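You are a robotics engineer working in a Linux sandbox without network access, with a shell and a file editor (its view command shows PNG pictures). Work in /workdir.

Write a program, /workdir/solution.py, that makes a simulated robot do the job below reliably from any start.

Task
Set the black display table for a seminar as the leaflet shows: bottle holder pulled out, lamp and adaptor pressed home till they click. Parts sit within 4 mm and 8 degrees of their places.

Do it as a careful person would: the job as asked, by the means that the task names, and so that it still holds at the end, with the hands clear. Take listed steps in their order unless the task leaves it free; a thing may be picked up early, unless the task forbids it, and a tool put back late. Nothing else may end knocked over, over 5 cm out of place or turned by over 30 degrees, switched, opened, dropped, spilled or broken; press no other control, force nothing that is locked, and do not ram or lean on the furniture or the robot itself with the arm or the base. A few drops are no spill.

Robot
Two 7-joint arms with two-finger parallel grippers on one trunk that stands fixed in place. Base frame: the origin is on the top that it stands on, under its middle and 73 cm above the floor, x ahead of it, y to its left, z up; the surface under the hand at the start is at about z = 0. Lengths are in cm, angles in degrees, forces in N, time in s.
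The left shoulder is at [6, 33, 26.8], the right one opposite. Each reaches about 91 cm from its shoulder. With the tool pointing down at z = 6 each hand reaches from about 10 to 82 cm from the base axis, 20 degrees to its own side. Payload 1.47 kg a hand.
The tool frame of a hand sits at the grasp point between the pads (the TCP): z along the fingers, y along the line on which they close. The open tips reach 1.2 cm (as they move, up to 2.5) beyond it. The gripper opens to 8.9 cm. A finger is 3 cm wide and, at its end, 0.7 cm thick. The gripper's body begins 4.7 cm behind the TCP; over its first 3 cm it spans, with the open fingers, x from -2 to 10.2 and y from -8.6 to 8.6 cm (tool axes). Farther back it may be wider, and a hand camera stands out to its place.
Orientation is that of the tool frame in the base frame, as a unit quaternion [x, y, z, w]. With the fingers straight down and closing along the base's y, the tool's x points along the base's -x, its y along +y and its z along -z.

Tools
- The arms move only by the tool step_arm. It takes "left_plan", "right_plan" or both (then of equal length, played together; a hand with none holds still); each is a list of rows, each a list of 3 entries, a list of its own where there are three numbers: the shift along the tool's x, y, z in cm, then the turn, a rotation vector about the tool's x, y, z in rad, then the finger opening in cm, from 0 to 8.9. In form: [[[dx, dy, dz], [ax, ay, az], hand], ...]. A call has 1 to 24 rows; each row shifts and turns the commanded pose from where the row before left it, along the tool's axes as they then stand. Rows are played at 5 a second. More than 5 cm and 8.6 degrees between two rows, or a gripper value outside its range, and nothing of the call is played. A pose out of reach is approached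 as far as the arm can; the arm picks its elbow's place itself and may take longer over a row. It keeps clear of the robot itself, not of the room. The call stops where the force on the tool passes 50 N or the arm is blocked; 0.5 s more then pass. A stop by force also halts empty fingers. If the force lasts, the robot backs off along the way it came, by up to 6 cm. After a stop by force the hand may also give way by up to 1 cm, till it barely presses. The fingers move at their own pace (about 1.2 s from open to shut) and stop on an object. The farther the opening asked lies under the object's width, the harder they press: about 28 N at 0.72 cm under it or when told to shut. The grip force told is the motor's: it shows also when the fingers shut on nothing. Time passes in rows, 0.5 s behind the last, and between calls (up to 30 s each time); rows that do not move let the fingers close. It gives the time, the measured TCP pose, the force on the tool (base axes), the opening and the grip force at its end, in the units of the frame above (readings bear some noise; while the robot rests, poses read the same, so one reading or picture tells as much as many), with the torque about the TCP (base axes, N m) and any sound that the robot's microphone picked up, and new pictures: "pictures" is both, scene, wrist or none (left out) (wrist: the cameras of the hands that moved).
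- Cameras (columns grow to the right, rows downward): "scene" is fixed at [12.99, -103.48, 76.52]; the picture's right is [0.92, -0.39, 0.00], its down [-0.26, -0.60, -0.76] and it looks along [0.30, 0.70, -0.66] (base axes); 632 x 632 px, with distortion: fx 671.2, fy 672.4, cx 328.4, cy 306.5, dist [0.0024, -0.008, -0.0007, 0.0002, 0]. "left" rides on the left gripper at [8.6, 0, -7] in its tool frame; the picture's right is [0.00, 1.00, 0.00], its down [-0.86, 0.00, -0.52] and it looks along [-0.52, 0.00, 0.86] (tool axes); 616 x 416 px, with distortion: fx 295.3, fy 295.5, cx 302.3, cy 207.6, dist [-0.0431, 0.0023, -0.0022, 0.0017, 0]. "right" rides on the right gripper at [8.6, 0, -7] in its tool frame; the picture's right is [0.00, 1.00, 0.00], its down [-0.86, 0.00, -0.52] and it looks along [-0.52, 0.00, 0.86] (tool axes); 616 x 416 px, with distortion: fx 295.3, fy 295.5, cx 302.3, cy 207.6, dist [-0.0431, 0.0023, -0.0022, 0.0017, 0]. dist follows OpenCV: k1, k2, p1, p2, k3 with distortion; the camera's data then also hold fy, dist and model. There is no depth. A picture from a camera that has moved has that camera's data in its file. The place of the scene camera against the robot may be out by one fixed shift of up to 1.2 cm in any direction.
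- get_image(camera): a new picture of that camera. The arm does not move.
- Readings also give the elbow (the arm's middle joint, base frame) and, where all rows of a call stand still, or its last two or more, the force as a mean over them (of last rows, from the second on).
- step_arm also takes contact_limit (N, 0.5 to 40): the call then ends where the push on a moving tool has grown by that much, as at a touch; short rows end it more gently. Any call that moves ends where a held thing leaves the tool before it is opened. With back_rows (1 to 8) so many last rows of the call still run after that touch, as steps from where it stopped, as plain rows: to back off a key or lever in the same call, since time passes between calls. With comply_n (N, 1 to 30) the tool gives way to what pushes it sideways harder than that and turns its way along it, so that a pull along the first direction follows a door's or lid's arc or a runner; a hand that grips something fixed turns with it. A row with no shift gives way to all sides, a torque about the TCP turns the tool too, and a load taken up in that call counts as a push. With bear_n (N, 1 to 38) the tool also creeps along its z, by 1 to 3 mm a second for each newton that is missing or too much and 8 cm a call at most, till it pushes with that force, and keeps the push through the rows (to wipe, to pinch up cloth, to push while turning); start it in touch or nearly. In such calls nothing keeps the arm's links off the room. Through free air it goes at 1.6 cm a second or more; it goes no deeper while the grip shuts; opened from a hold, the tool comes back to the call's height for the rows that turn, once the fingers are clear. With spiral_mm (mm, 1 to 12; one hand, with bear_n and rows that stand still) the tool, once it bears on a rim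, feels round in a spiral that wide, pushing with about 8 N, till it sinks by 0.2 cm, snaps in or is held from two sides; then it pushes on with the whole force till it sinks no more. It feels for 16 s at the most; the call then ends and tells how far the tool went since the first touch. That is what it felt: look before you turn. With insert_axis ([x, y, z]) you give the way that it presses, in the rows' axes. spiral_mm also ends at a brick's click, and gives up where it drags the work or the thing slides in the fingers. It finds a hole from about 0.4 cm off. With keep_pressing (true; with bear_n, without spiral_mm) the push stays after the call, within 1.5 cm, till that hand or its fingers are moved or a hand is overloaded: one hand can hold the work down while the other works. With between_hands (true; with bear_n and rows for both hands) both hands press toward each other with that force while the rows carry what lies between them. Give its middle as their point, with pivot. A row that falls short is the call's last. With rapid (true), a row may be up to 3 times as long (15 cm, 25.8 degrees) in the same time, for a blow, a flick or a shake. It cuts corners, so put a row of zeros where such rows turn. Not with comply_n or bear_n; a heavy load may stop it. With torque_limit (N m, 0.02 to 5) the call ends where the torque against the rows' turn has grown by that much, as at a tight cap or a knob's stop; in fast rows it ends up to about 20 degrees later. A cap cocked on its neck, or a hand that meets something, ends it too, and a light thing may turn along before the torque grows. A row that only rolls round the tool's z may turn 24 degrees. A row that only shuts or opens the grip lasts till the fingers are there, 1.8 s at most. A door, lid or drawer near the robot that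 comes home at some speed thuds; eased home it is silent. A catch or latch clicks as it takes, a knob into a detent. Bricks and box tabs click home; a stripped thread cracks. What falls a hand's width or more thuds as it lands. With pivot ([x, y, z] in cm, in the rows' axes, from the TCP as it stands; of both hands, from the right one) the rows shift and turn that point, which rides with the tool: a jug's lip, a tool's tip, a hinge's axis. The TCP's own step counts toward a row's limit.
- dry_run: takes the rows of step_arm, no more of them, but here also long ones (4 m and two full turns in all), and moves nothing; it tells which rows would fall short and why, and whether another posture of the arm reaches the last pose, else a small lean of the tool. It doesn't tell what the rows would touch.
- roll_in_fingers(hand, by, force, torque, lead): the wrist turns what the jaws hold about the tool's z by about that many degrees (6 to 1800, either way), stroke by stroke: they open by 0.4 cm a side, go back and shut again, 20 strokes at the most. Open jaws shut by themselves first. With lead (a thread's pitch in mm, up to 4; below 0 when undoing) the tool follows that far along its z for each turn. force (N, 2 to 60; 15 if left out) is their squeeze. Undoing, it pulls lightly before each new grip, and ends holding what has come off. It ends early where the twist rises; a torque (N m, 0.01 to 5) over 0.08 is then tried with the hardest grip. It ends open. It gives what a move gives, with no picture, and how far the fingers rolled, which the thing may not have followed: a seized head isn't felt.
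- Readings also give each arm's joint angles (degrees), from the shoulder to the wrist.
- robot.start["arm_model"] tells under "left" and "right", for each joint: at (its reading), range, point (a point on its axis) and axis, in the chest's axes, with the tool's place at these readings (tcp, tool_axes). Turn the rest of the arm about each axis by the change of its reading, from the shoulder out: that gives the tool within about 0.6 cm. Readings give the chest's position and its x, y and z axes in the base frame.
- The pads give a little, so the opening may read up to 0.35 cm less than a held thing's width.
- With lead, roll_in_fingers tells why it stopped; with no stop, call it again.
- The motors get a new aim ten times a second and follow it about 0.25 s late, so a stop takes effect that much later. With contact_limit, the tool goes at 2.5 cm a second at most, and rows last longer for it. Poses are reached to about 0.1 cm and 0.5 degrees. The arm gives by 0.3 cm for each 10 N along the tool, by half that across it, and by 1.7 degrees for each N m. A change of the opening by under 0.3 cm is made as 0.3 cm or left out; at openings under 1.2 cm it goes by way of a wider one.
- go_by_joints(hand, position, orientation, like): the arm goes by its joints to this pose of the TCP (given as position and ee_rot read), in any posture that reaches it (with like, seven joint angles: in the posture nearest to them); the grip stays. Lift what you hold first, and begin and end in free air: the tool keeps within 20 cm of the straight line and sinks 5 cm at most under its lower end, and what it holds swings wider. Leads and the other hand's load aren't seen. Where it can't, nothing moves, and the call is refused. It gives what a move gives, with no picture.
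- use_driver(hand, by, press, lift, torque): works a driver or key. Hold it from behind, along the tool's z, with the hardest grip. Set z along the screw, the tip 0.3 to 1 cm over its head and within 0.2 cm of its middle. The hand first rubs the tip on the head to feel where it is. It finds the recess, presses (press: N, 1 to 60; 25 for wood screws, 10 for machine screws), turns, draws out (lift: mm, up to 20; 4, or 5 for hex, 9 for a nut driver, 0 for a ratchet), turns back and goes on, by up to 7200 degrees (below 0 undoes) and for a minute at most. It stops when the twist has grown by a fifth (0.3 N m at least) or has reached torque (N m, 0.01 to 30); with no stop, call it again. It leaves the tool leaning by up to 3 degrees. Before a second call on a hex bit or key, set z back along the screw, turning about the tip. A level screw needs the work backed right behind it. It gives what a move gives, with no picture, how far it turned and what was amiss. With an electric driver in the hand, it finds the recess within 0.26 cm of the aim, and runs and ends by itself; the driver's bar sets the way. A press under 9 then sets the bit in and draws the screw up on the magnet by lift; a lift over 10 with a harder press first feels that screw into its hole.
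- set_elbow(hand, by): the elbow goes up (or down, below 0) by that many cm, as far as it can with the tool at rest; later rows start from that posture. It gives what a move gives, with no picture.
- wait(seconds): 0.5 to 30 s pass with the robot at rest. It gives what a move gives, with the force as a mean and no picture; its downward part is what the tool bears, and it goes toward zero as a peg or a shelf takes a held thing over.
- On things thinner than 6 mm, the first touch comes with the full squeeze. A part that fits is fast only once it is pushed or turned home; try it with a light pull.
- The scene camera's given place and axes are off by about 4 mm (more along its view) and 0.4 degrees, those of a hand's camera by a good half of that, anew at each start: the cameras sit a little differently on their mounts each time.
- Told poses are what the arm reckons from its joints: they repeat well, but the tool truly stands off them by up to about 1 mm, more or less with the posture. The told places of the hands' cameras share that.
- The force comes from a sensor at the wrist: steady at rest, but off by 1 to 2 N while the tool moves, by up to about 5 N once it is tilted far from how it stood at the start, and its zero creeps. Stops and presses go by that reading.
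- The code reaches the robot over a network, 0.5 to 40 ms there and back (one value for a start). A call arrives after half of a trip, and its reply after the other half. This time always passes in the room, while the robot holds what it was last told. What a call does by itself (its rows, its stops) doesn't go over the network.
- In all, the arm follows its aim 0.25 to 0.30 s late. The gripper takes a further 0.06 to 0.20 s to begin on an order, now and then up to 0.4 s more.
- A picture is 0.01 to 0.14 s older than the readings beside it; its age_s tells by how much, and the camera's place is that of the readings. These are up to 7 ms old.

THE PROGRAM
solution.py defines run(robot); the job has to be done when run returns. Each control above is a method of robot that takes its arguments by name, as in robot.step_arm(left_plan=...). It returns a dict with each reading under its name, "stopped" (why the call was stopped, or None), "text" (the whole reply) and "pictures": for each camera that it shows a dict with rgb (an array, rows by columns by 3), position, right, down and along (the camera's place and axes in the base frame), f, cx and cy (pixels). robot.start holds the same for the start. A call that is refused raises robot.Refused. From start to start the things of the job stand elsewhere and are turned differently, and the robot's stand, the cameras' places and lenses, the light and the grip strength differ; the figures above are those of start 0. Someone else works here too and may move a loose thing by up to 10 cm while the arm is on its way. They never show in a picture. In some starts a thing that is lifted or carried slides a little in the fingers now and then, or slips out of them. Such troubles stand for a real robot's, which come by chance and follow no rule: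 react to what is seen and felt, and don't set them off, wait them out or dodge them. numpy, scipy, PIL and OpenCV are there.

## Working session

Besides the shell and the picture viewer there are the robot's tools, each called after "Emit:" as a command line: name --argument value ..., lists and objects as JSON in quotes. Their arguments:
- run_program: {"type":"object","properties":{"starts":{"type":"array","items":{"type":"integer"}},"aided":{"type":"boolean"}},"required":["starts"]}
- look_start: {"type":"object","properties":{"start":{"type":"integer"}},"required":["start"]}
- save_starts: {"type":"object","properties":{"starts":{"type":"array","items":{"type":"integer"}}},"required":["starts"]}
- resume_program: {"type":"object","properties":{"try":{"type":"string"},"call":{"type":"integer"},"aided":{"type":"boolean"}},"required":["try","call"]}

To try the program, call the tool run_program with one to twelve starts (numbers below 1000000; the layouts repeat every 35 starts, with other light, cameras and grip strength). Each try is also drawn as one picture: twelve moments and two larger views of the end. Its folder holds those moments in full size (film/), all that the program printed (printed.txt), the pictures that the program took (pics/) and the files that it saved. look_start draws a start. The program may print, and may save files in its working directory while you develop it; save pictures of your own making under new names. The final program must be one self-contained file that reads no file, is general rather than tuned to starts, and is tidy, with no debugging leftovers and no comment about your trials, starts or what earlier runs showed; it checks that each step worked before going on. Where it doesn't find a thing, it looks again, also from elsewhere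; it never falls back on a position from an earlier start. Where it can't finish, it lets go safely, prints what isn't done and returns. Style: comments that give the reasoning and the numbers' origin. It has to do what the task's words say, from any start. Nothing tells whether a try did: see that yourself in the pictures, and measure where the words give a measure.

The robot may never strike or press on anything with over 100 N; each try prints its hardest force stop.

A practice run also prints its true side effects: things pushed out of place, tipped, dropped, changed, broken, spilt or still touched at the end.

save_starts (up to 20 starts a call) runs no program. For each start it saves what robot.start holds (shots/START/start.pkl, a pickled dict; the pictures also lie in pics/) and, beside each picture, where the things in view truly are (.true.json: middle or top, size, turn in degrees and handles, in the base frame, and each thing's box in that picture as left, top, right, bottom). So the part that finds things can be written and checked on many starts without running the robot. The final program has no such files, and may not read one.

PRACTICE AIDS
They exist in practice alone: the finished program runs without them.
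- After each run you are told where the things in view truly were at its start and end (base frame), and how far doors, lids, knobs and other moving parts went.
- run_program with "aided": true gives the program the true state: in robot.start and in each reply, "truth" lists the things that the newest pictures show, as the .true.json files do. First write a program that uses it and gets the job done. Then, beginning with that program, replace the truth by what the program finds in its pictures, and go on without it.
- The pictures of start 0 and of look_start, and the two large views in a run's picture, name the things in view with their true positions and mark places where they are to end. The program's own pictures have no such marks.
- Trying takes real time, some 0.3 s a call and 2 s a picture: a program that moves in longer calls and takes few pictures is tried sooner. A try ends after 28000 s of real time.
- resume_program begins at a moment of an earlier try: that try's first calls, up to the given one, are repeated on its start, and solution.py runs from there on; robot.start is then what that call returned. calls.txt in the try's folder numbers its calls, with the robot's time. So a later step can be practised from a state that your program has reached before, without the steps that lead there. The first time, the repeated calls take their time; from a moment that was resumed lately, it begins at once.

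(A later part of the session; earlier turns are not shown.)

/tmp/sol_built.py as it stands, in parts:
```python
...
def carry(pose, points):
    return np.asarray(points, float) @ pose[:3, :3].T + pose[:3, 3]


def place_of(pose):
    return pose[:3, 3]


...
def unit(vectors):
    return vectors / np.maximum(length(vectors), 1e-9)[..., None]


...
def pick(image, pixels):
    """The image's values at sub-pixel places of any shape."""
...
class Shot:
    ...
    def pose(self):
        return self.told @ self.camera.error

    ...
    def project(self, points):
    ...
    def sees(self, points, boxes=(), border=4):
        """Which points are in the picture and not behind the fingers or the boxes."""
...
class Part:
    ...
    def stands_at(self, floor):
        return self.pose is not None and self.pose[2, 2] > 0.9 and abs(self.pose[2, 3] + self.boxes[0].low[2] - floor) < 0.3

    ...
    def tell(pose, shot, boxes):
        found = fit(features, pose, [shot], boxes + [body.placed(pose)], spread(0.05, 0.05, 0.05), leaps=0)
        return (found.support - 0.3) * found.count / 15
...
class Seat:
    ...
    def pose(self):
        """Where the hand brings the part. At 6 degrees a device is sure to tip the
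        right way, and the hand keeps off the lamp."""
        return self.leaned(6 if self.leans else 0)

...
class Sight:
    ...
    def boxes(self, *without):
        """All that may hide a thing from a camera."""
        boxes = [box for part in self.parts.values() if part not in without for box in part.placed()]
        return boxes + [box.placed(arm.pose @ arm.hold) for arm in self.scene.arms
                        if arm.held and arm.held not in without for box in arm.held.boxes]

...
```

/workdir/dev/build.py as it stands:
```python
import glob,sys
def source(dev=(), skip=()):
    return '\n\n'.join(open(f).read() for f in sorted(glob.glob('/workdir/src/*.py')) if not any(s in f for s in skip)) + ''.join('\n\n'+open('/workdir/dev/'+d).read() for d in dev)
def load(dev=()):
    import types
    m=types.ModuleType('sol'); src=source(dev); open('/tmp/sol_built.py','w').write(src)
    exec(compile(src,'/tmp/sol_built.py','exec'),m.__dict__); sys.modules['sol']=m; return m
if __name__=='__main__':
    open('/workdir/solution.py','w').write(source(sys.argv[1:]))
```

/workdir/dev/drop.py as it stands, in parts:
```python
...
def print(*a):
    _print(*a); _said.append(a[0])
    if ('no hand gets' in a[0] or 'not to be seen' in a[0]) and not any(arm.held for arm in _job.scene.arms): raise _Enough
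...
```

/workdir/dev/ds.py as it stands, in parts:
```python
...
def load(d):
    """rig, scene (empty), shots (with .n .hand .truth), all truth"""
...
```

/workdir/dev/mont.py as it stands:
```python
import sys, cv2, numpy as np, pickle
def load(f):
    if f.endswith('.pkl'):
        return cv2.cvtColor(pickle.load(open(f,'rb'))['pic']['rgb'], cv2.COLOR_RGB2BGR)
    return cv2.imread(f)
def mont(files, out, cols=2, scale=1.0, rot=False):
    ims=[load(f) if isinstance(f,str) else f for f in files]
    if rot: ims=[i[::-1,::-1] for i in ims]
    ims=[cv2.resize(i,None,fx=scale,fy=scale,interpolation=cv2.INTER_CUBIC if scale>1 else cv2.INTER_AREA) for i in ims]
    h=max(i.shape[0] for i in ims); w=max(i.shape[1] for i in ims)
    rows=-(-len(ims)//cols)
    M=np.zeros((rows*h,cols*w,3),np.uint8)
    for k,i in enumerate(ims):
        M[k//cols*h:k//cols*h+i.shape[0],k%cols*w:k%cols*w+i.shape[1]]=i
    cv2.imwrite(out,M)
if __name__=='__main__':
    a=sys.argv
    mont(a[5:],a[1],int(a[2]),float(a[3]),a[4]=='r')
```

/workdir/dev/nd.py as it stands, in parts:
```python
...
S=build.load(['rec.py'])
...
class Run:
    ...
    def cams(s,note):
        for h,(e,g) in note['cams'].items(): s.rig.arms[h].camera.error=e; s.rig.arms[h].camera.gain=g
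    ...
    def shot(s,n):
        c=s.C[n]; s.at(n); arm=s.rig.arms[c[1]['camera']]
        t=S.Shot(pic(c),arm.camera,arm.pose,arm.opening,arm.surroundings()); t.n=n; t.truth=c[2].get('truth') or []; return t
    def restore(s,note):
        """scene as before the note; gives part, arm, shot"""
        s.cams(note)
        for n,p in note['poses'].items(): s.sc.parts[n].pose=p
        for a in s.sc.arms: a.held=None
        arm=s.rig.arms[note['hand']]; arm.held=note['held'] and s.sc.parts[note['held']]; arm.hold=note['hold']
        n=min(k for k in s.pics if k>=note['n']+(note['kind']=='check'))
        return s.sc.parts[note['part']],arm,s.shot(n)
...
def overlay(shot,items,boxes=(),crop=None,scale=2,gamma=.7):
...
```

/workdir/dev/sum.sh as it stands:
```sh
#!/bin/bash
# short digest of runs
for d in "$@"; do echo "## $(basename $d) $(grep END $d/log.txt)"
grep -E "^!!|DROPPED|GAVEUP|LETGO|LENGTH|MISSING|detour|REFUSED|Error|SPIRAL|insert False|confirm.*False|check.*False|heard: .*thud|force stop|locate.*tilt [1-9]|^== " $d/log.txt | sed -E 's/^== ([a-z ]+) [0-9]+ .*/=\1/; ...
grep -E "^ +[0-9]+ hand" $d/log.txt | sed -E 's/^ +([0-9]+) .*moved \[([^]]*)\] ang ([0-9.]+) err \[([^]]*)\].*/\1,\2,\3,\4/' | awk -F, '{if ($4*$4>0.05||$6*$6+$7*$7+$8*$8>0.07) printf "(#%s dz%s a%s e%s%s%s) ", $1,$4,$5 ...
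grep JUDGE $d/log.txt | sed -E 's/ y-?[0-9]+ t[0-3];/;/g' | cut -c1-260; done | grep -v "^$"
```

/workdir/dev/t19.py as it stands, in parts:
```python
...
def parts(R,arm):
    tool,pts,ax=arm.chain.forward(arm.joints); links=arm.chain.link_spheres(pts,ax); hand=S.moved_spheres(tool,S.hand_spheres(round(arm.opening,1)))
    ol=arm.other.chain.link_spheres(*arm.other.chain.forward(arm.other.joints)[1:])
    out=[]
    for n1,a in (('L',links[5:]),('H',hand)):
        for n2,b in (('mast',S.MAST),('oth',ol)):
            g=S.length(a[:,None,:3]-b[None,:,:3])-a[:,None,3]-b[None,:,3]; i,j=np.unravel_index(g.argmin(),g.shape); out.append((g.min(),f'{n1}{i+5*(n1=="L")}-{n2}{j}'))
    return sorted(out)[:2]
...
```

```bash
cd /workdir; bash dev/sum.sh runs/021_* | cut -c1-250
```

```text
## 021_start188 END 815.0 cpu 66.98
=pen block =first marker =second marker =adaptor sp =lamp post =lamp head 
     detour lamp head (np.float64(9.6),[9.0,-21.0,1.0])
     291 check lamp head False 0.00/118 err [-3.67,-5.12,0.07] yaw 19.1 tilt 0
   !! 292 Trouble: the lamp head is no longer where it was
=lamp head REF sp == pull 366 
     detour bottle (np.float64(0.2),[9.0,-15.0,8.3])
=bottle =tablet =phone 
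JUDGE bloc [9.9,6.9,6.9]; mark [10.0,8.5,11.4]; mark [10.0,5.2,11.4]; adap [10.4,-10.2,8.3]; post [9.9,-22.3,12.7]; head [10.0,-16.7,20.8]; bott [-4.1,18.5,9.5]; tabl [-0.8,-1.3,11.2] y90 t34; phon [-0.6,-18.3,11.5] y90 t32
## 021_start189 END 718.3 cpu 38.82
=pen block =first marker =second marker =adaptor sp =lamp post =lamp head REF sp == pull 322 =bottle =tablet =phone 
JUDGE bloc [9.9,6.9,6.9]; mark [9.8,8.6,11.4]; mark [9.9,5.3,11.4]; adap [10.4,-10.2,8.3]; post [9.9,-22.3,12.7]; head [9.9,-16.7,20.9]; bott [-4.1,18.4,9.5]; tabl [-0.8,-1.2,11.3] y90 t34; phon [-0.6,-18.3,11.5] y90 t32
## 021_start190 END 819.2 cpu 50.35
=pen block =first marker =second marker 
   !! 164 Trouble: the held thing left the tool
     LETGO second marker True [42.16,11.86,23.93]
=second marker 
   !! 204 Trouble: the held thing left the tool
     LETGO second marker True [41.41,10.38,25.86]
=second marker =adaptor sp =lamp post =lamp head sp == pull 396 =bottle =tablet 
     477 insert False off [0.08,0.1,0.33]
     481 LENGTH [-0.0,-0.0,0.35]
=phone 
(#106 dz 0.41 a0.96 e0.17 0.08 -0.05) (#325 dz 0.0 a0.0 e0.28 0.05 -0.07) (#368 dz 0.22 a0.28 e-0.13 0.13 0.22) (#371 dz 0.0 a0.0 e-0.11 0.13 0.23) JUDGE bloc [9.9,6.9,6.9]; mark [9.9,8.6,11.4]; mark [9.9,5.3,11.4]; adap [10.4,-10.0,8.3]; post [9.9,-
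## 021_start191 END 901.0 cpu 66.08
=pen block =first marker sp =second marker =adaptor 
     154 check adaptor False 0.00/77 err [1.59,-9.39,1.45] yaw 5.6 tilt 90
   !! 155 Trouble: the adaptor is no longer where it was
     169 locate adaptor 4 ([-14.1,16.2,1.5],'up',[0.0,1.0,-0.0]) err [0.08,0.07,-0.0] yaw 0.6 tilt 90
=adaptor sp =lamp post =lamp head == pull 327 
     detour bottle (np.float64(0.2),[9.0,-9.0,8.3])
=bottle =tablet 
   !! 447 Trouble: the tablet slipped out of the fingers
     LETGO tablet True [39.72,-31.68,19.78]
=tablet 
     491 insert False off [0.04,0.03,0.42]
     495 LENGTH [0.12,-0.0,0.43]
=phone 
   !! 524 Trouble: the phone slipped out of the fingers
     LETGO phone True [38.44,-36.36,20.52]
=phone 
(#202 dz 0.0 a0.0 e-0.24 -0.06 0.15) JUDGE bloc [9.9,6.9,6.9]; mark [9.9,8.5,11.4]; mark [9.9,5.2,11.4]; adap [10.4,-10.0,8.3]; post [9.9,-22.3,12.7]; head [9.9,-16.7,20.9]; bott [-4.3,18.5,9.5]; tabl [-0.6,-1.5,11.4] y-90 t34; phon [-0.6,-18.4,11.5]
## 021_start194 END 728.9 cpu 41.11
=pen block =first marker =second marker =adaptor sp =lamp post =lamp head == pull 322 =bottle =tablet =phone 
(#252 dz 1.2 a1.25 e0.05 0.12 -0.06) JUDGE bloc [9.9,7.0,6.9]; mark [9.9,8.7,11.4]; mark [9.9,5.4,11.4]; adap [10.4,-10.0,8.3]; post [9.9,-22.3,12.7]; head [10.0,-16.7,20.9]; bott [-4.2,18.4,9.5]; tabl [-0.8,-1.5,11.2] y90 t34; phon [-0.6,-18.5,11.5]
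## 021_start196 END 817.8 cpu 47.99
=pen block =first marker sp =second marker =adaptor sp =lamp post 
     285 insert False off [0.11,-0.06,2.54]
     289 LENGTH [0.02,0.0,0.08]
=lamp head 
     detour lamp head (np.float64(11.3),[9.0,-15.0,1.0])
REF sp == pull 407 =bottle =tablet =phone 
JUDGE bloc [10.0,7.0,6.9]; mark [10.0,8.7,11.4]; mark [10.0,5.3,11.4]; adap [10.4,-10.2,8.3]; post [9.9,-22.3,12.7]; head [10.0,-16.8,20.9]; bott [-4.1,18.4,9.5]; tabl [-0.8,-1.5,11.2] y90 t34; phon [-0.6,-18.6,11.5] y90 t32
## 021_start197 END 752.3 cpu 42.49
=pen block =first marker =second marker =adaptor sp =lamp post 
     240 insert False off [-0.13,-0.17,2.52]
     244 LENGTH [0.0,-0.0,-0.01]
sp =lamp head == pull 318 
     detour bottle (np.float64(0.2),[9.0,-9.0,8.3])
=bottle =tablet 
     448 insert False off [0.05,0.18,0.55]
     452 LENGTH [-0.0,-0.0,0.56]
=phone 
(#183 dz 0.33 a0.06 e0.08 0.12 0.14) (#237 dz 0.0 a0.0 e0.32 -0.0 -0.01) (#249 dz 0.0 a0.0 e0.3 0.02 -0.01) JUDGE bloc [9.9,6.9,6.9]; mark [9.8,8.5,11.4]; mark [9.8,5.2,11.4]; adap [10.4,-10.1,8.3]; post [9.9,-22.3,12.7]; head [9.8,-16.7,20.9]; bott 
## 021_start198 END 744.6 cpu 56.06
=pen block 
   !! 67 Trouble: the pen block slipped out of the fingers
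     LETGO pen block True [10.29,-5.54,11.21]
=pen block 
     88 check pen block False 0.04/119 err [-6.43,-5.05,-0.0] yaw -1.5 tilt 0
   !! 89 Trouble: the pen block is no longer where it was
=pen block =first marker sp 
     162 insert False off [-0.67,-0.4,3.47]
sp =second marker =adaptor sp =lamp post =lamp head sp == pull 350 =bottle =tablet =phone 
(#120 dz 0.4 a0.89 e-0.08 0.06 0.05) (#152 dz 0.0 a0.0 e-0.26 0.1 0.0) JUDGE bloc [9.9,6.9,6.9]; mark [9.9,8.5,11.4]; mark [9.8,5.1,11.4]; adap [10.4,-10.2,8.3]; post [9.9,-22.3,12.7]; head [9.8,-16.8,21.0]; bott [-4.2,18.6,9.5]; tabl [-0.8,-1.5,11.2
## 021_start199 END 795.7 cpu 56.73
=pen block =first marker =second marker sp =adaptor sp =lamp post =lamp head sp == pull 302 
     detour bottle (np.float64(0.2),[9.0,-9.0,8.3])
   !! 328 Trouble: the bottle slipped out of the fingers
     LETGO bottle True [26.14,22.44,21.6]
== pull 342 
     detour bottle (np.float64(0.2),[9.0,-9.0,8.3])
     377 confirm bottle False 0.14/450 off 0.08 0.0 err [-0.08,2.66,0.0] yaw 0.0 tilt 0
   !! 377 Trouble: the bottle did not stay where it was put
== pull 395 =bottle =tablet =phone 
JUDGE bloc [9.9,6.9,6.9]; mark [9.9,8.6,11.4]; mark [9.9,5.2,11.4]; adap [10.4,-10.2,8.3]; post [9.9,-22.3,12.7]; head [9.9,-16.7,20.9]; bott [-4.1,18.4,9.5]; tabl [-0.8,-1.5,11.2] y90 t34; phon [-0.6,-18.4,11.5] y90 t32
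## 021_start200 END 741.2 cpu 41.33
=pen block =first marker =second marker =adaptor sp =lamp post =lamp head 
     detour lamp head (np.float64(4.0),[9.0,-15.0,1.0])
REF sp == pull 324 =bottle =tablet =phone 
(#228 dz 0.0 a0.0 e0.2 0.06 -0.22) (#231 dz -0.53 a0.94 e0.25 0.06 -0.8) (#303 dz 0.0 a0.0 e0.26 0.01 -0.1) JUDGE bloc [9.9,6.9,6.9]; mark [9.9,8.6,11.4]; mark [9.9,5.3,11.4]; adap [10.4,-10.2,8.3]; post [9.9,-22.3,12.7]; head [10.0,-16.7,20.9]; bott
## 021_start202 END 788.2 cpu 48.33
=pen block =first marker =second marker =adaptor sp =lamp post =lamp head 
     detour lamp head (np.float64(11.4),[9.0,-21.0,1.0])
sp == pull 344 
     detour bottle (np.float64(0.0),[32.7,15.0,15.0])
=bottle =tablet =phone 
JUDGE bloc [9.9,7.0,6.9]; mark [9.9,8.6,11.4]; mark [9.9,5.3,11.4]; adap [10.4,-10.2,8.3]; post [9.9,-22.4,12.7]; head [9.7,-16.8,21.0]; bott [-4.1,18.4,9.5]; tabl [-0.8,-1.4,11.2] y90 t34; phon [-0.6,-18.5,11.5] y90 t32
## 021_start203 END 645.8 cpu 36.91
=pen block =first marker sp =second marker =adaptor sp =lamp post =lamp head REF sp == pull 296 =bottle =tablet =phone 
(#171 dz -0.11 a1.8 e0.25 0.02 -0.09) (#178 dz 0.0 a0.0 e0.24 -0.06 -0.12) JUDGE bloc [9.9,6.9,6.9]; mark [9.9,8.6,11.4]; mark [9.9,5.3,11.4]; adap [10.4,-10.1,8.3]; post [9.9,-22.3,12.7]; head [10.1,-16.7,20.9]; bott [-4.3,18.5,9.5]; tabl [-0.8,-1.3
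```

```bash
cd /workdir; sed -n '/== tablet/,/== phone/p' runs/021_start191/log.txt | cut -c1-160 | head -24; grep "ends" runs/021_start191/log.txt; echo; sed -n '/!! 328/,/== bottle/p' runs/021_start199/log.txt | cut -c1-170; echo; grep -B6 -A6 " 231 hand" runs/021_start200/log.txt | cut -c1-160; echo;  sed -n '/== first marker/,/== second/p' runs/021_start198/log.txt | cut -c1-170
```

```text
== tablet 423 626.6 cpu 47.58
  plan tablet right 3.37 width 0.8 tilt 15.0
  438 check tablet True 0.80/75 err [-0.07, -0.1, 0.0] yaw 0.3 tilt 0
  441 check tablet True 0.83/79 err [-0.07, -0.13, 0.0] yaw 0.4 tilt 0
  446 rest 0.92/64 moved [0.0, -0.11, -0.0] ang 0.0 err [-0.04, 0.03, 0.02] yaw -0.5 tilt 1
   # 447 step_arm 662.1 stopped in row 7 (right hand): the held thing left the tool; the commanded pose is now the measured one
!! 447 Trouble: the tablet slipped out of the fingers
  LETGO tablet True [39.72, -31.68, 19.78]
  461 locate tablet 4 ([9.7, -29.8, 8.1], 'up', [0.0, -0.0, 1.0]) err [-0.05, -0.17, 0.0] yaw 0.0 tilt 0
  465 ends tablet 171.01 -9.0
== tablet 465 689.8 cpu 52.76
  plan tablet right 3.05 width 0.8 tilt 15.0
  470 check tablet True 0.87/75 err [-0.05, -0.2, 0.0] yaw 0.5 tilt 0
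  473 check tablet True 0.82/79 err [-0.05, -0.15, 0.0] yaw 0.4 tilt 0
  478 rest 0.89/57 moved [-0.0, -0.01, 0.0] ang 0.0 err [-0.02, 0.16, 0.01] yaw 0.4 tilt 0
      shift [-0.02, 0.01, -0.0] 1.00/32 err [-0.08, 0.1, -0.44] yaw -0.1 tilt 6
      shift [0.01, 0.02, -0.0] 0.98/52 err [-0.06, 0.13, -0.51] yaw -0.1 tilt 6
   # 490 step_arm 723.3 stopped in row 7 (right hand): TOUCH
   # 491 step_arm 724.6 stopped in row 4 (right hand): TOUCH
  491 insert False off [0.04, 0.03, 0.42]
   # 494 step_arm 732.5 stopped in row 18 (right hand): TOUCH
  495 LENGTH [0.12, -0.0, 0.43]
      shift [-0.06, -0.01, -0.0] 0.92/59 err [0.07, 0.08, -0.02] yaw -0.2 tilt 6
      shift [0.0, 0.01, -0.0] 1.00/53 err [0.05, 0.13, -0.02] yaw -0.2 tilt 6
  57 ends pen block 36.44 -144.0
  57 ends adaptor 150.66 150.0
  57 ends lamp head -81.36 -81.0
  57 ends tablet -8.47 -9.0
  57 ends phone -8.37 -9.0
  169 ends adaptor -34.38 145.0
  465 ends tablet 171.01 -9.0
  568 ends phone -9.08 -9.0

!! 328 Trouble: the bottle slipped out of the fingers
  LETGO bottle True [26.14, 22.44, 21.6]
  342 locate bottle 4 ([-3.8, 23.9, 8.3], 'up', [-0.0, -0.0, 1.0]) err [-0.05, -0.04, -0.0] yaw 0.0 tilt 0
== pull 342
  detour bottle (np.float64(0.2), [9.0, -9.0, 8.3])
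  plan bottle right 0.19 width 3.1 tilt 0.0
  346 check bottle True 0.89/150 err [-0.03, -0.05, -0.0] yaw 0.0 tilt 0
  349 check bottle True 0.84/165 err [-0.06, -0.07, -0.0] yaw 0.0 tilt 0
  354 rest 0.75/151 moved [0.04, -0.01, 0.0] ang 0.0 err [0.12, -0.01, 0.0] yaw 0.0 tilt 0
  361 hand 0.66/152 0.79 moved [-0.08, -0.01, 0.03] ang 0.6 err [0.01, -0.01, 0.01] yaw 0.0 tilt 0
      shift [-0.02, 0.02, -0.0] 1.00/82
  364 hand 0.79/150 0.81 moved [0.0, 0.0, 0.0] ang 0.0 err [-0.01, -0.0, 0.07] yaw 0.0 tilt 0
      shift [-0.03, -0.01, -0.0] 1.00/67
   # 366 step_arm 539.0 stopped in row 4 (right hand): TOUCH
  366 insert True off [-0.08, -0.04, -0.01]
  377 confirm bottle False 0.14/450 off 0.08 0.0 err [-0.08, 2.66, 0.0] yaw 0.0 tilt 0
!! 377 Trouble: the bottle did not stay where it was put
  395 locate bottle 4 ([-20.7, -9.8, 8.3], 'up', [0.0, -0.0, 1.0]) err [-0.05, -0.02, -0.0] yaw 0.0 tilt 0
== pull 395
  401 check bottle holder True 0.61/34 [-0.18, 18.26, 0.0]
  410 check bottle holder True 0.79/92 [-8.69, 18.37, 0.0]
== bottle 410 608.6 cpu 50.88

  plan lamp post left 0.0 width 1.2 tilt 0.0
  213 check lamp post True 0.87/126 err [-0.05, 0.08, -0.0] yaw 2.1 tilt 0
  216 check lamp post True 0.92/126 err [-0.06, 0.14, 0.0] yaw 0.7 tilt 0
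  221 rest 0.88/84 moved [0.02, -0.0, 0.0] ang 0.0 err [0.16, -0.09, 0.0] yaw -0.2 tilt 0
  228 hand 0.86/122 0.93 moved [0.0, 0.0, 0.0] ang 0.0 err [0.2, 0.06, -0.22] yaw 0.2 tilt 1
      shift [-0.15, 0.04, -0.0] 1.00/249
  231 hand 0.83/121 0.93 moved [0.11, 0.07, -0.53] ang 0.94 err [0.25, 0.06, -0.8] yaw 0.3 tilt 1
      shift [-0.14, 0.05, -0.0] 1.00/217
   # 233 step_arm 369.7 stopped in row 3 (left hand): TOUCH
   # 234 step_arm 373.5 stopped in row 16 (left hand): TOUCH
   # 241 step_arm 378.9 heard: snap
  248 insert True off [-0.09, 0.02, 0.77]
  252 confirm lamp post True 1.00/261 off 0.05 1.0 err [-0.06, 0.04, 0.03] yaw -0.9 tilt 0

== first marker 129 223.8 cpu 41.46
  plan first marker left 0.0 width 1.4 tilt 0.0
  136 check first marker True 0.83/78 err [0.08, -0.02, -0.0] yaw 0.0 tilt 0
  139 check first marker True 0.84/79 err [0.11, 0.01, -0.0] yaw 0.0 tilt 0
  144 rest 0.82/79 moved [-0.09, -0.0, 0.0] ang 0.0 err [-0.19, 0.0, -0.0] yaw 0.0 tilt 0
  149 hand 0.89/89 0.91 moved [0.0, 0.0, 0.0] ang 0.0 err [-0.24, -0.03, 0.04] yaw 0.0 tilt 1
      shift [-0.01, -0.0, 0.0] 0.94/72
  152 hand 0.84/101 0.89 moved [0.0, 0.0, 0.0] ang 0.0 err [-0.26, 0.1, 0.0] yaw 0.0 tilt 1
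      shift [-0.02, -0.05, 0.0] 0.94/63
   # 154 step_arm 259.6 stopped in row 4 (left hand): TOUCH
  156 hand 0.87/99 0.89 moved [0.0, 0.0, 0.0] ang 0.0 err [-0.23, -0.0, 0.01] yaw 0.0 tilt 1
   # 157 step_arm 262.2 stopped in row 4 (left hand): TOUCH
   # 158 step_arm 279.4 the left tool went since the first touch: [-0.45, -0.38, -0.07]
      SPIRAL [39.06, -17.15, 20.16]
  162 insert False off [-0.67, -0.4, 3.47]
  165 hand 0.82/101 0.90 moved [0.25, -0.0, -0.21] ang 2.47 err [-0.12, 0.1, -0.1] yaw 0.0 tilt 3
      shift [0.01, 0.02, 0.0] 0.90/57
  168 hand 0.91/87 0.91 moved [0.0, 0.0, 0.0] ang 0.0 err [-0.1, -0.03, -0.11] yaw 0.0 tilt 1
      shift [-0.03, -0.01, 0.0] 0.94/62
   # 170 step_arm 291.9 stopped in row 5 (left hand): TOUCH
  172 hand 0.88/85 0.89 moved [0.0, 0.0, 0.0] ang 0.0 err [-0.11, -0.02, -0.12] yaw 0.0 tilt 1
   # 173 step_arm 294.4 stopped in row 4 (left hand): TOUCH
   # 174 step_arm 298.8 the left tool went since the first touch: [0.03, -0.08, -3.3] | stopped in row 2 (left hand): it sank and bears again, or is held from two sides; 
      SPIRAL [39.55, -16.7, 16.58]
  174 insert True off [0.02, -0.09, 0.09]
  178 confirm first marker True 0.96/59 off 0.14 0.1 err [0.01, 0.08, 0.04] yaw 0.0 tilt 0
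== second marker 178 302.7 cpu 42.6
```

```bash
cd /workdir/dev; export OMP_NUM_THREADS=1 OPENBLAS_NUM_THREADS=1; cat > t31.py <<'EOF'
from nd import *
R=Run('021_start191'); note=[x for x in R.notes if x['part']=='tablet'][0]; R.restore(note); sc=R.sc
for a in sc.arms: a.held=None
part=sc.parts['tablet']; ims=[]
for n in R.pics:
    if (n<=57 or 447<n<=465) and R.C[n][1]['camera']!='scene':
        s=R.shot(n); e=part.tell(part.pose,s,R.si.boxes(part)); side=S.unit(s.eye-S.place_of(part.pose))@part.pose[:3,1]
        if e: 
            pts=S.carry(part.pose,[(x,0.4*np.sign(side),z) for x in (-2,-1,0,1,2) for z in (1,3,5)]); pts=pts[s.sees(pts,R.si.boxes(part))]
            c=np.median(S.pick(s.smooth,s.project(pts))*s.camera.gain,axis=0); print(n,round(side,2),round(e,2),c.round())
            im=overlay(s,[(part.shape,part.pose,(0,0,255))],scale=1,gamma=1)
            for p in s.project(pts): cv2.circle(im,tuple(p.astype(int)),1,(0,255,0),-1)
            ims.append(cv2.resize(im,(400,270)))
mont(ims,'/workdir/v/a.png',3)
R=Run('021_start199'); tb=None
for n in range(340,396):
    c=R.C[n]
    if isinstance(c[2],dict):
        ts=[t['centre'] for t in c[2].get('truth') or [] if t['name']=='small bottle']
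        if n>=364 and n<380: print(n,c[0],c[2].get('clock'),ts if c[0]=='get_image' else '',c[2].get('right_position'),c[2].get('right_opening'))
EOF
python3 t31.py
```

```text
11 0.66 -0.5 [106. 104. 100.]
27 0.28 0.5 [106.  96.  76.]
30 0.44 0.5 [117. 103.  75.]
33 0.25 0.5 [107.  94.  77.]
36 0.23 0.5 [110.  99.  81.]
455 -0.47 -0.5 [49. 33. 32.]
465 -0.58 -0.5 [39. 26. 27.]
364 get_image None [[9.0, -9.0, 9.4]] None None
365 step_arm 537.7  [9.01, -9.05, 17.65] 3.08
366 step_arm 539.0  [8.94, -8.96, 17.28] 3.08
367 step_arm 540.1  [8.93, -8.97, 17.2] 4.28
368 step_arm 542.1  [8.94, -8.87, 26.44] 4.32
369 wait 543.1  [8.94, -8.87, 26.41] 4.32
370 get_image None [[9.0, -11.7, 8.3]] None None
371 go_by_joints 545.6  [8.94, -7.16, 28.16] 4.32
372 step_arm 547.1  [8.95, -7.15, 28.16] 8.88
373 wait 548.1  [8.95, -7.15, 28.16] 8.88
374 get_image None [[9.0, -11.7, 8.3]] None None
375 go_by_joints 552.0  [8.91, -10.94, 28.16] 8.88
376 wait 553.0  [8.91, -10.95, 28.15] 8.88
377 get_image None [[9.0, -11.7, 8.3]] None None
378 go_by_joints 558.6  [8.92, -10.9, 37.16] 8.88
379 go_by_joints 560.0  [6.39, -10.0, 33.76] 8.88
```

View /workdir/v/a.png

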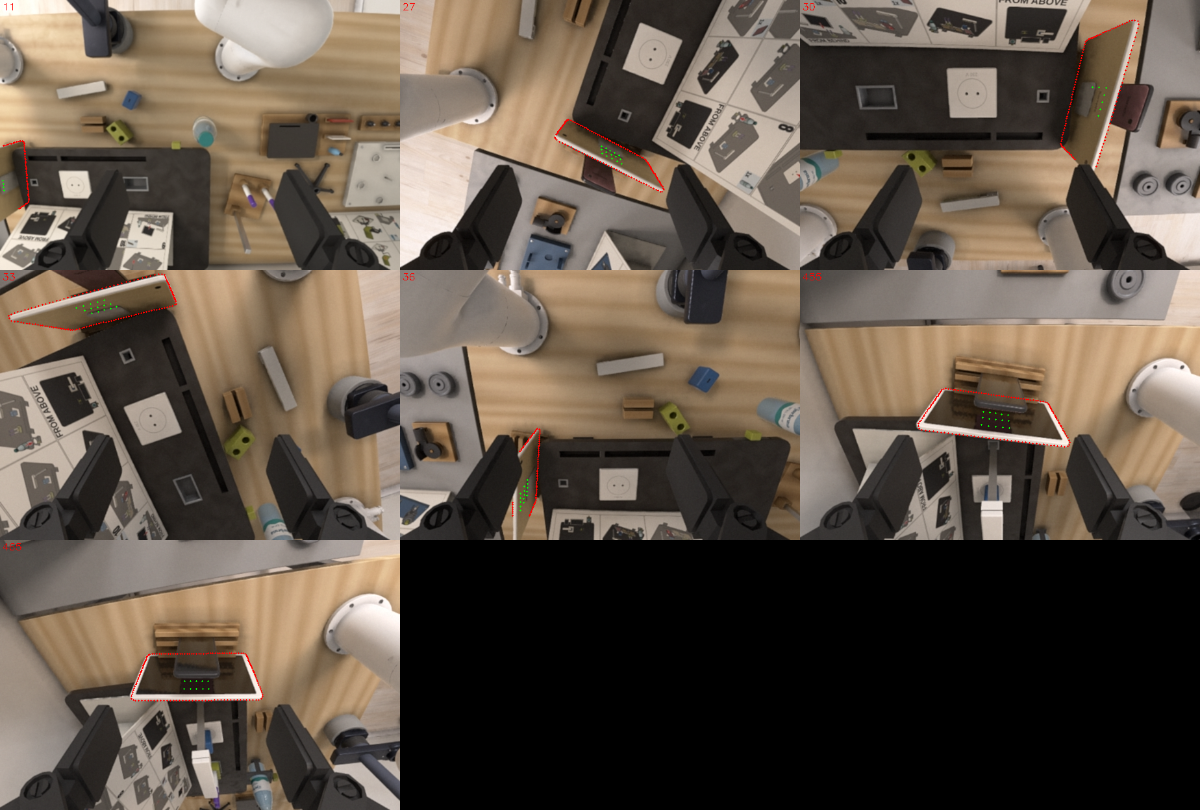

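```bash
cd /workdir/dev; export OMP_NUM_THREADS=1 OPENBLAS_NUM_THREADS=1; cat > t32.py <<'EOF'
"""gather the colours of both faces of the devices, from all pictures before they are taken"""
from nd import *
rows=[]
for d in sorted(glob.glob('/workdir/runs/02[01]_*')+glob.glob('/workdir/runs/01[89]_*')):
    try: R=Run(d)
    except Exception as e: print(d,e); continue
    sc=R.sc
    for name in ('tablet','phone'):
        ns=[x for x in R.notes if x['part']==name]
        if not ns: continue
        for n in R.pics:
            if R.C[n][1]['camera']=='scene' or n>ns[0]['n']+40: continue
            note=next((x for x in R.notes if x['n']>=n),R.notes[-1])
            R.cams(note)
            for k,p in note['poses'].items(): sc.parts[k].pose=p
            part=sc.parts[name]
            if part.pose is None or not part.stands_at(S.STAND): continue
            P=part.pose if part.pose[1,1]>0 else part.pose@S.ABOUT_FACE
            s=R.shot(n); side=S.unit(s.eye-S.place_of(P))@P[:3,1]; w=part.boxes[0].high[0]-1.3
            pts=S.carry(P,[(x,0.4*np.sign(side),z) for x in np.linspace(-w,w,9) for z in (-3,-1,1,3,5)]); ok=s.sees(pts,R.si.boxes(part))
            if ok.sum()>=4 and abs(side)>0.1: rows.append((d[-8:],name,n,side,pts[ok],S.pick(s.smooth,s.project(pts[ok]))*s.camera.gain,ok))
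pickle.dump(rows,open('/tmp/faces.pkl','wb')); print(len(rows))
EOF
python3 t32.py; cat > t33.py <<'EOF'
import pickle,numpy as np
rows=pickle.load(open('/tmp/faces.pkl','rb'))
for name in ('tablet','phone'):
  for lo,hi in ((.1,.2),(.2,.3),(.3,.45),(.45,.6),(.6,1)):
    for sg in (1,-1):
        r=[x for x in rows if x[1]==name and lo<=sg*x[3]<hi and len(x[5])>=10]
        if not r: continue
        L=[np.log(x[5]+6) for x in r]; f=np.array([[np.median(x[5][:,1]),np.median(l[:,0]-l[:,1]),np.median(l[:,1]-l[:,2])] for x,l in zip(r,L)])
        q=np.percentile(f,[2,50,98],axis=0)
        print(name,'back  ' if sg>0 else 'screen',lo,len(r),'G',q[:,0].round(),'r-g',q[:,1].round(2),'g-b',q[:,2].round(2))
EOF
python3 t33.py
```

```text
755
tablet back   0.1 20 G [ 97. 109. 121.] r-g [0.11 0.11 0.13] g-b [0.23 0.25 0.27]
tablet screen 0.1 2 G [80. 80. 80.] r-g [0.19 0.2  0.2 ] g-b [0.35 0.35 0.35]
tablet back   0.2 46 G [ 84.  99. 117.] r-g [0.11 0.12 0.13] g-b [0.25 0.28 0.29]
tablet screen 0.2 2 G [84. 91. 98.] r-g [0.18 0.18 0.19] g-b [0.32 0.33 0.34]
tablet back   0.3 115 G [ 84.  99. 117.] r-g [0.11 0.12 0.14] g-b [0.26 0.29 0.31]
tablet screen 0.3 3 G [59. 60. 67.] r-g [0.18 0.19 0.19] g-b [0.26 0.26 0.32]
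tablet back   0.45 50 G [ 78.  96. 121.] r-g [0.06 0.13 0.15] g-b [0.14 0.29 0.32]
tablet screen 0.45 6 G [42. 57. 67.] r-g [0.12 0.15 0.17] g-b [0.11 0.2  0.23]
tablet back   0.6 99 G [ 77.  97. 145.] r-g [0.   0.12 0.15] g-b [-0.01  0.28  0.31]
tablet screen 0.6 3 G [34. 52. 54.] r-g [0.07 0.12 0.16] g-b [0.08 0.19 0.19]
phone back   0.1 28 G [ 50.  64. 106.] r-g [0.19 0.23 0.28] g-b [0.11 0.19 0.27]
phone screen 0.1 1 G [118. 118. 118.] r-g [0.18 0.18 0.18] g-b [0.32 0.32 0.32]
phone back   0.2 67 G [42. 53. 64.] r-g [0.23 0.25 0.29] g-b [0.08 0.18 0.24]
phone screen 0.2 2 G [109. 112. 115.] r-g [0.13 0.13 0.13] g-b [0.23 0.24 0.24]
phone back   0.3 61 G [ 39.  46. 134.] r-g [0.15 0.29 0.32] g-b [-0.    0.03  0.23]
phone screen 0.3 5 G [ 80.  81. 110.] r-g [0.11 0.12 0.12] g-b [0.18 0.19 0.21]
phone back   0.45 63 G [ 40.  47. 165.] r-g [0.15 0.3  0.32] g-b [-0.04 -0.    0.13]
phone screen 0.45 8 G [42. 59. 74.] r-g [0.09 0.1  0.13] g-b [0.1  0.18 0.19]
phone back   0.6 28 G [ 44.  82. 156.] r-g [0.05 0.33 0.34] g-b [-0.03  0.    0.09]
phone screen 0.6 1 G [50. 50. 50.] r-g [0.01 0.01 0.01] g-b [-0.02 -0.02 -0.02]
```

```bash
cd /workdir/dev; export OMP_NUM_THREADS=1 OPENBLAS_NUM_THREADS=1; cat > t34.py <<'EOF'
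"""rectified faces of the devices"""
from nd import *
def face(s,P,part,sg,px=18):
    w,h=part.boxes[0].high[0]+.6,part.boxes[0].high[2]+.6
    X,Z=np.meshgrid(np.arange(-w,w,1/px)*-sg,np.arange(h,-h,-1/px)); pts=S.carry(P,np.stack([X,np.full_like(X,.4*sg),Z],-1).reshape(-1,3))
    im=S.pick(s.smooth,s.project(pts)).reshape(*X.shape,3)*s.camera.gain
    im=np.clip(255*(im/230)**.6,0,255).astype(np.uint8)[...,::-1].copy()
    for x in np.arange(-10,11): cv2.line(im,(int((x+w)*px),0),(int((x+w)*px),5),(0,0,255),1)
    for z in np.arange(-7,8): cv2.line(im,(0,int((h-z)*px)),(5,int((h-z)*px)),(0,0,255),1)
    return cv2.copyMakeBorder(im,0,290-im.shape[0],0,0,0)
R=Run('021_start191'); sc=R.sc; ims=[]
R.restore([x for x in R.notes if x['part']=='tablet'][0])
for n,name in ((465,'tablet'),(30,'tablet'),(465,'phone'),(30,'phone')):
    s=R.shot(n); p=sc.parts[name]; ims.append(face(s,p.pose,p,np.sign((s.eye-S.place_of(p.pose))@p.pose[:3,1])))
R.restore(R.notes[-1]); im2=[]
for name in ('tablet','phone'):
  p=sc.parts[name]
  for sg in (1,-1):
    c=[(n,R.shot(n)) for n in R.pics if n>560 and R.C[n][1]['camera']!='scene' and (name=='tablet' or n>R.notes[-1]['n']-2)]
    c=[(n,s) for n,s in c if s.sees(S.place_of(p.pose))[0]]
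    n,s=max(c,key=lambda ns:sg*S.unit(ns[1].eye-S.place_of(p.pose))@p.pose[:3,1]); im2.append(face(s,p.pose,p,sg))
a,b=np.hstack(ims),np.hstack(im2); cv2.imwrite('/workdir/v/a.png',np.vstack([a,b[:,:a.shape[1]]]))
EOF
python3 t34.py
```

```text
(no output)
```

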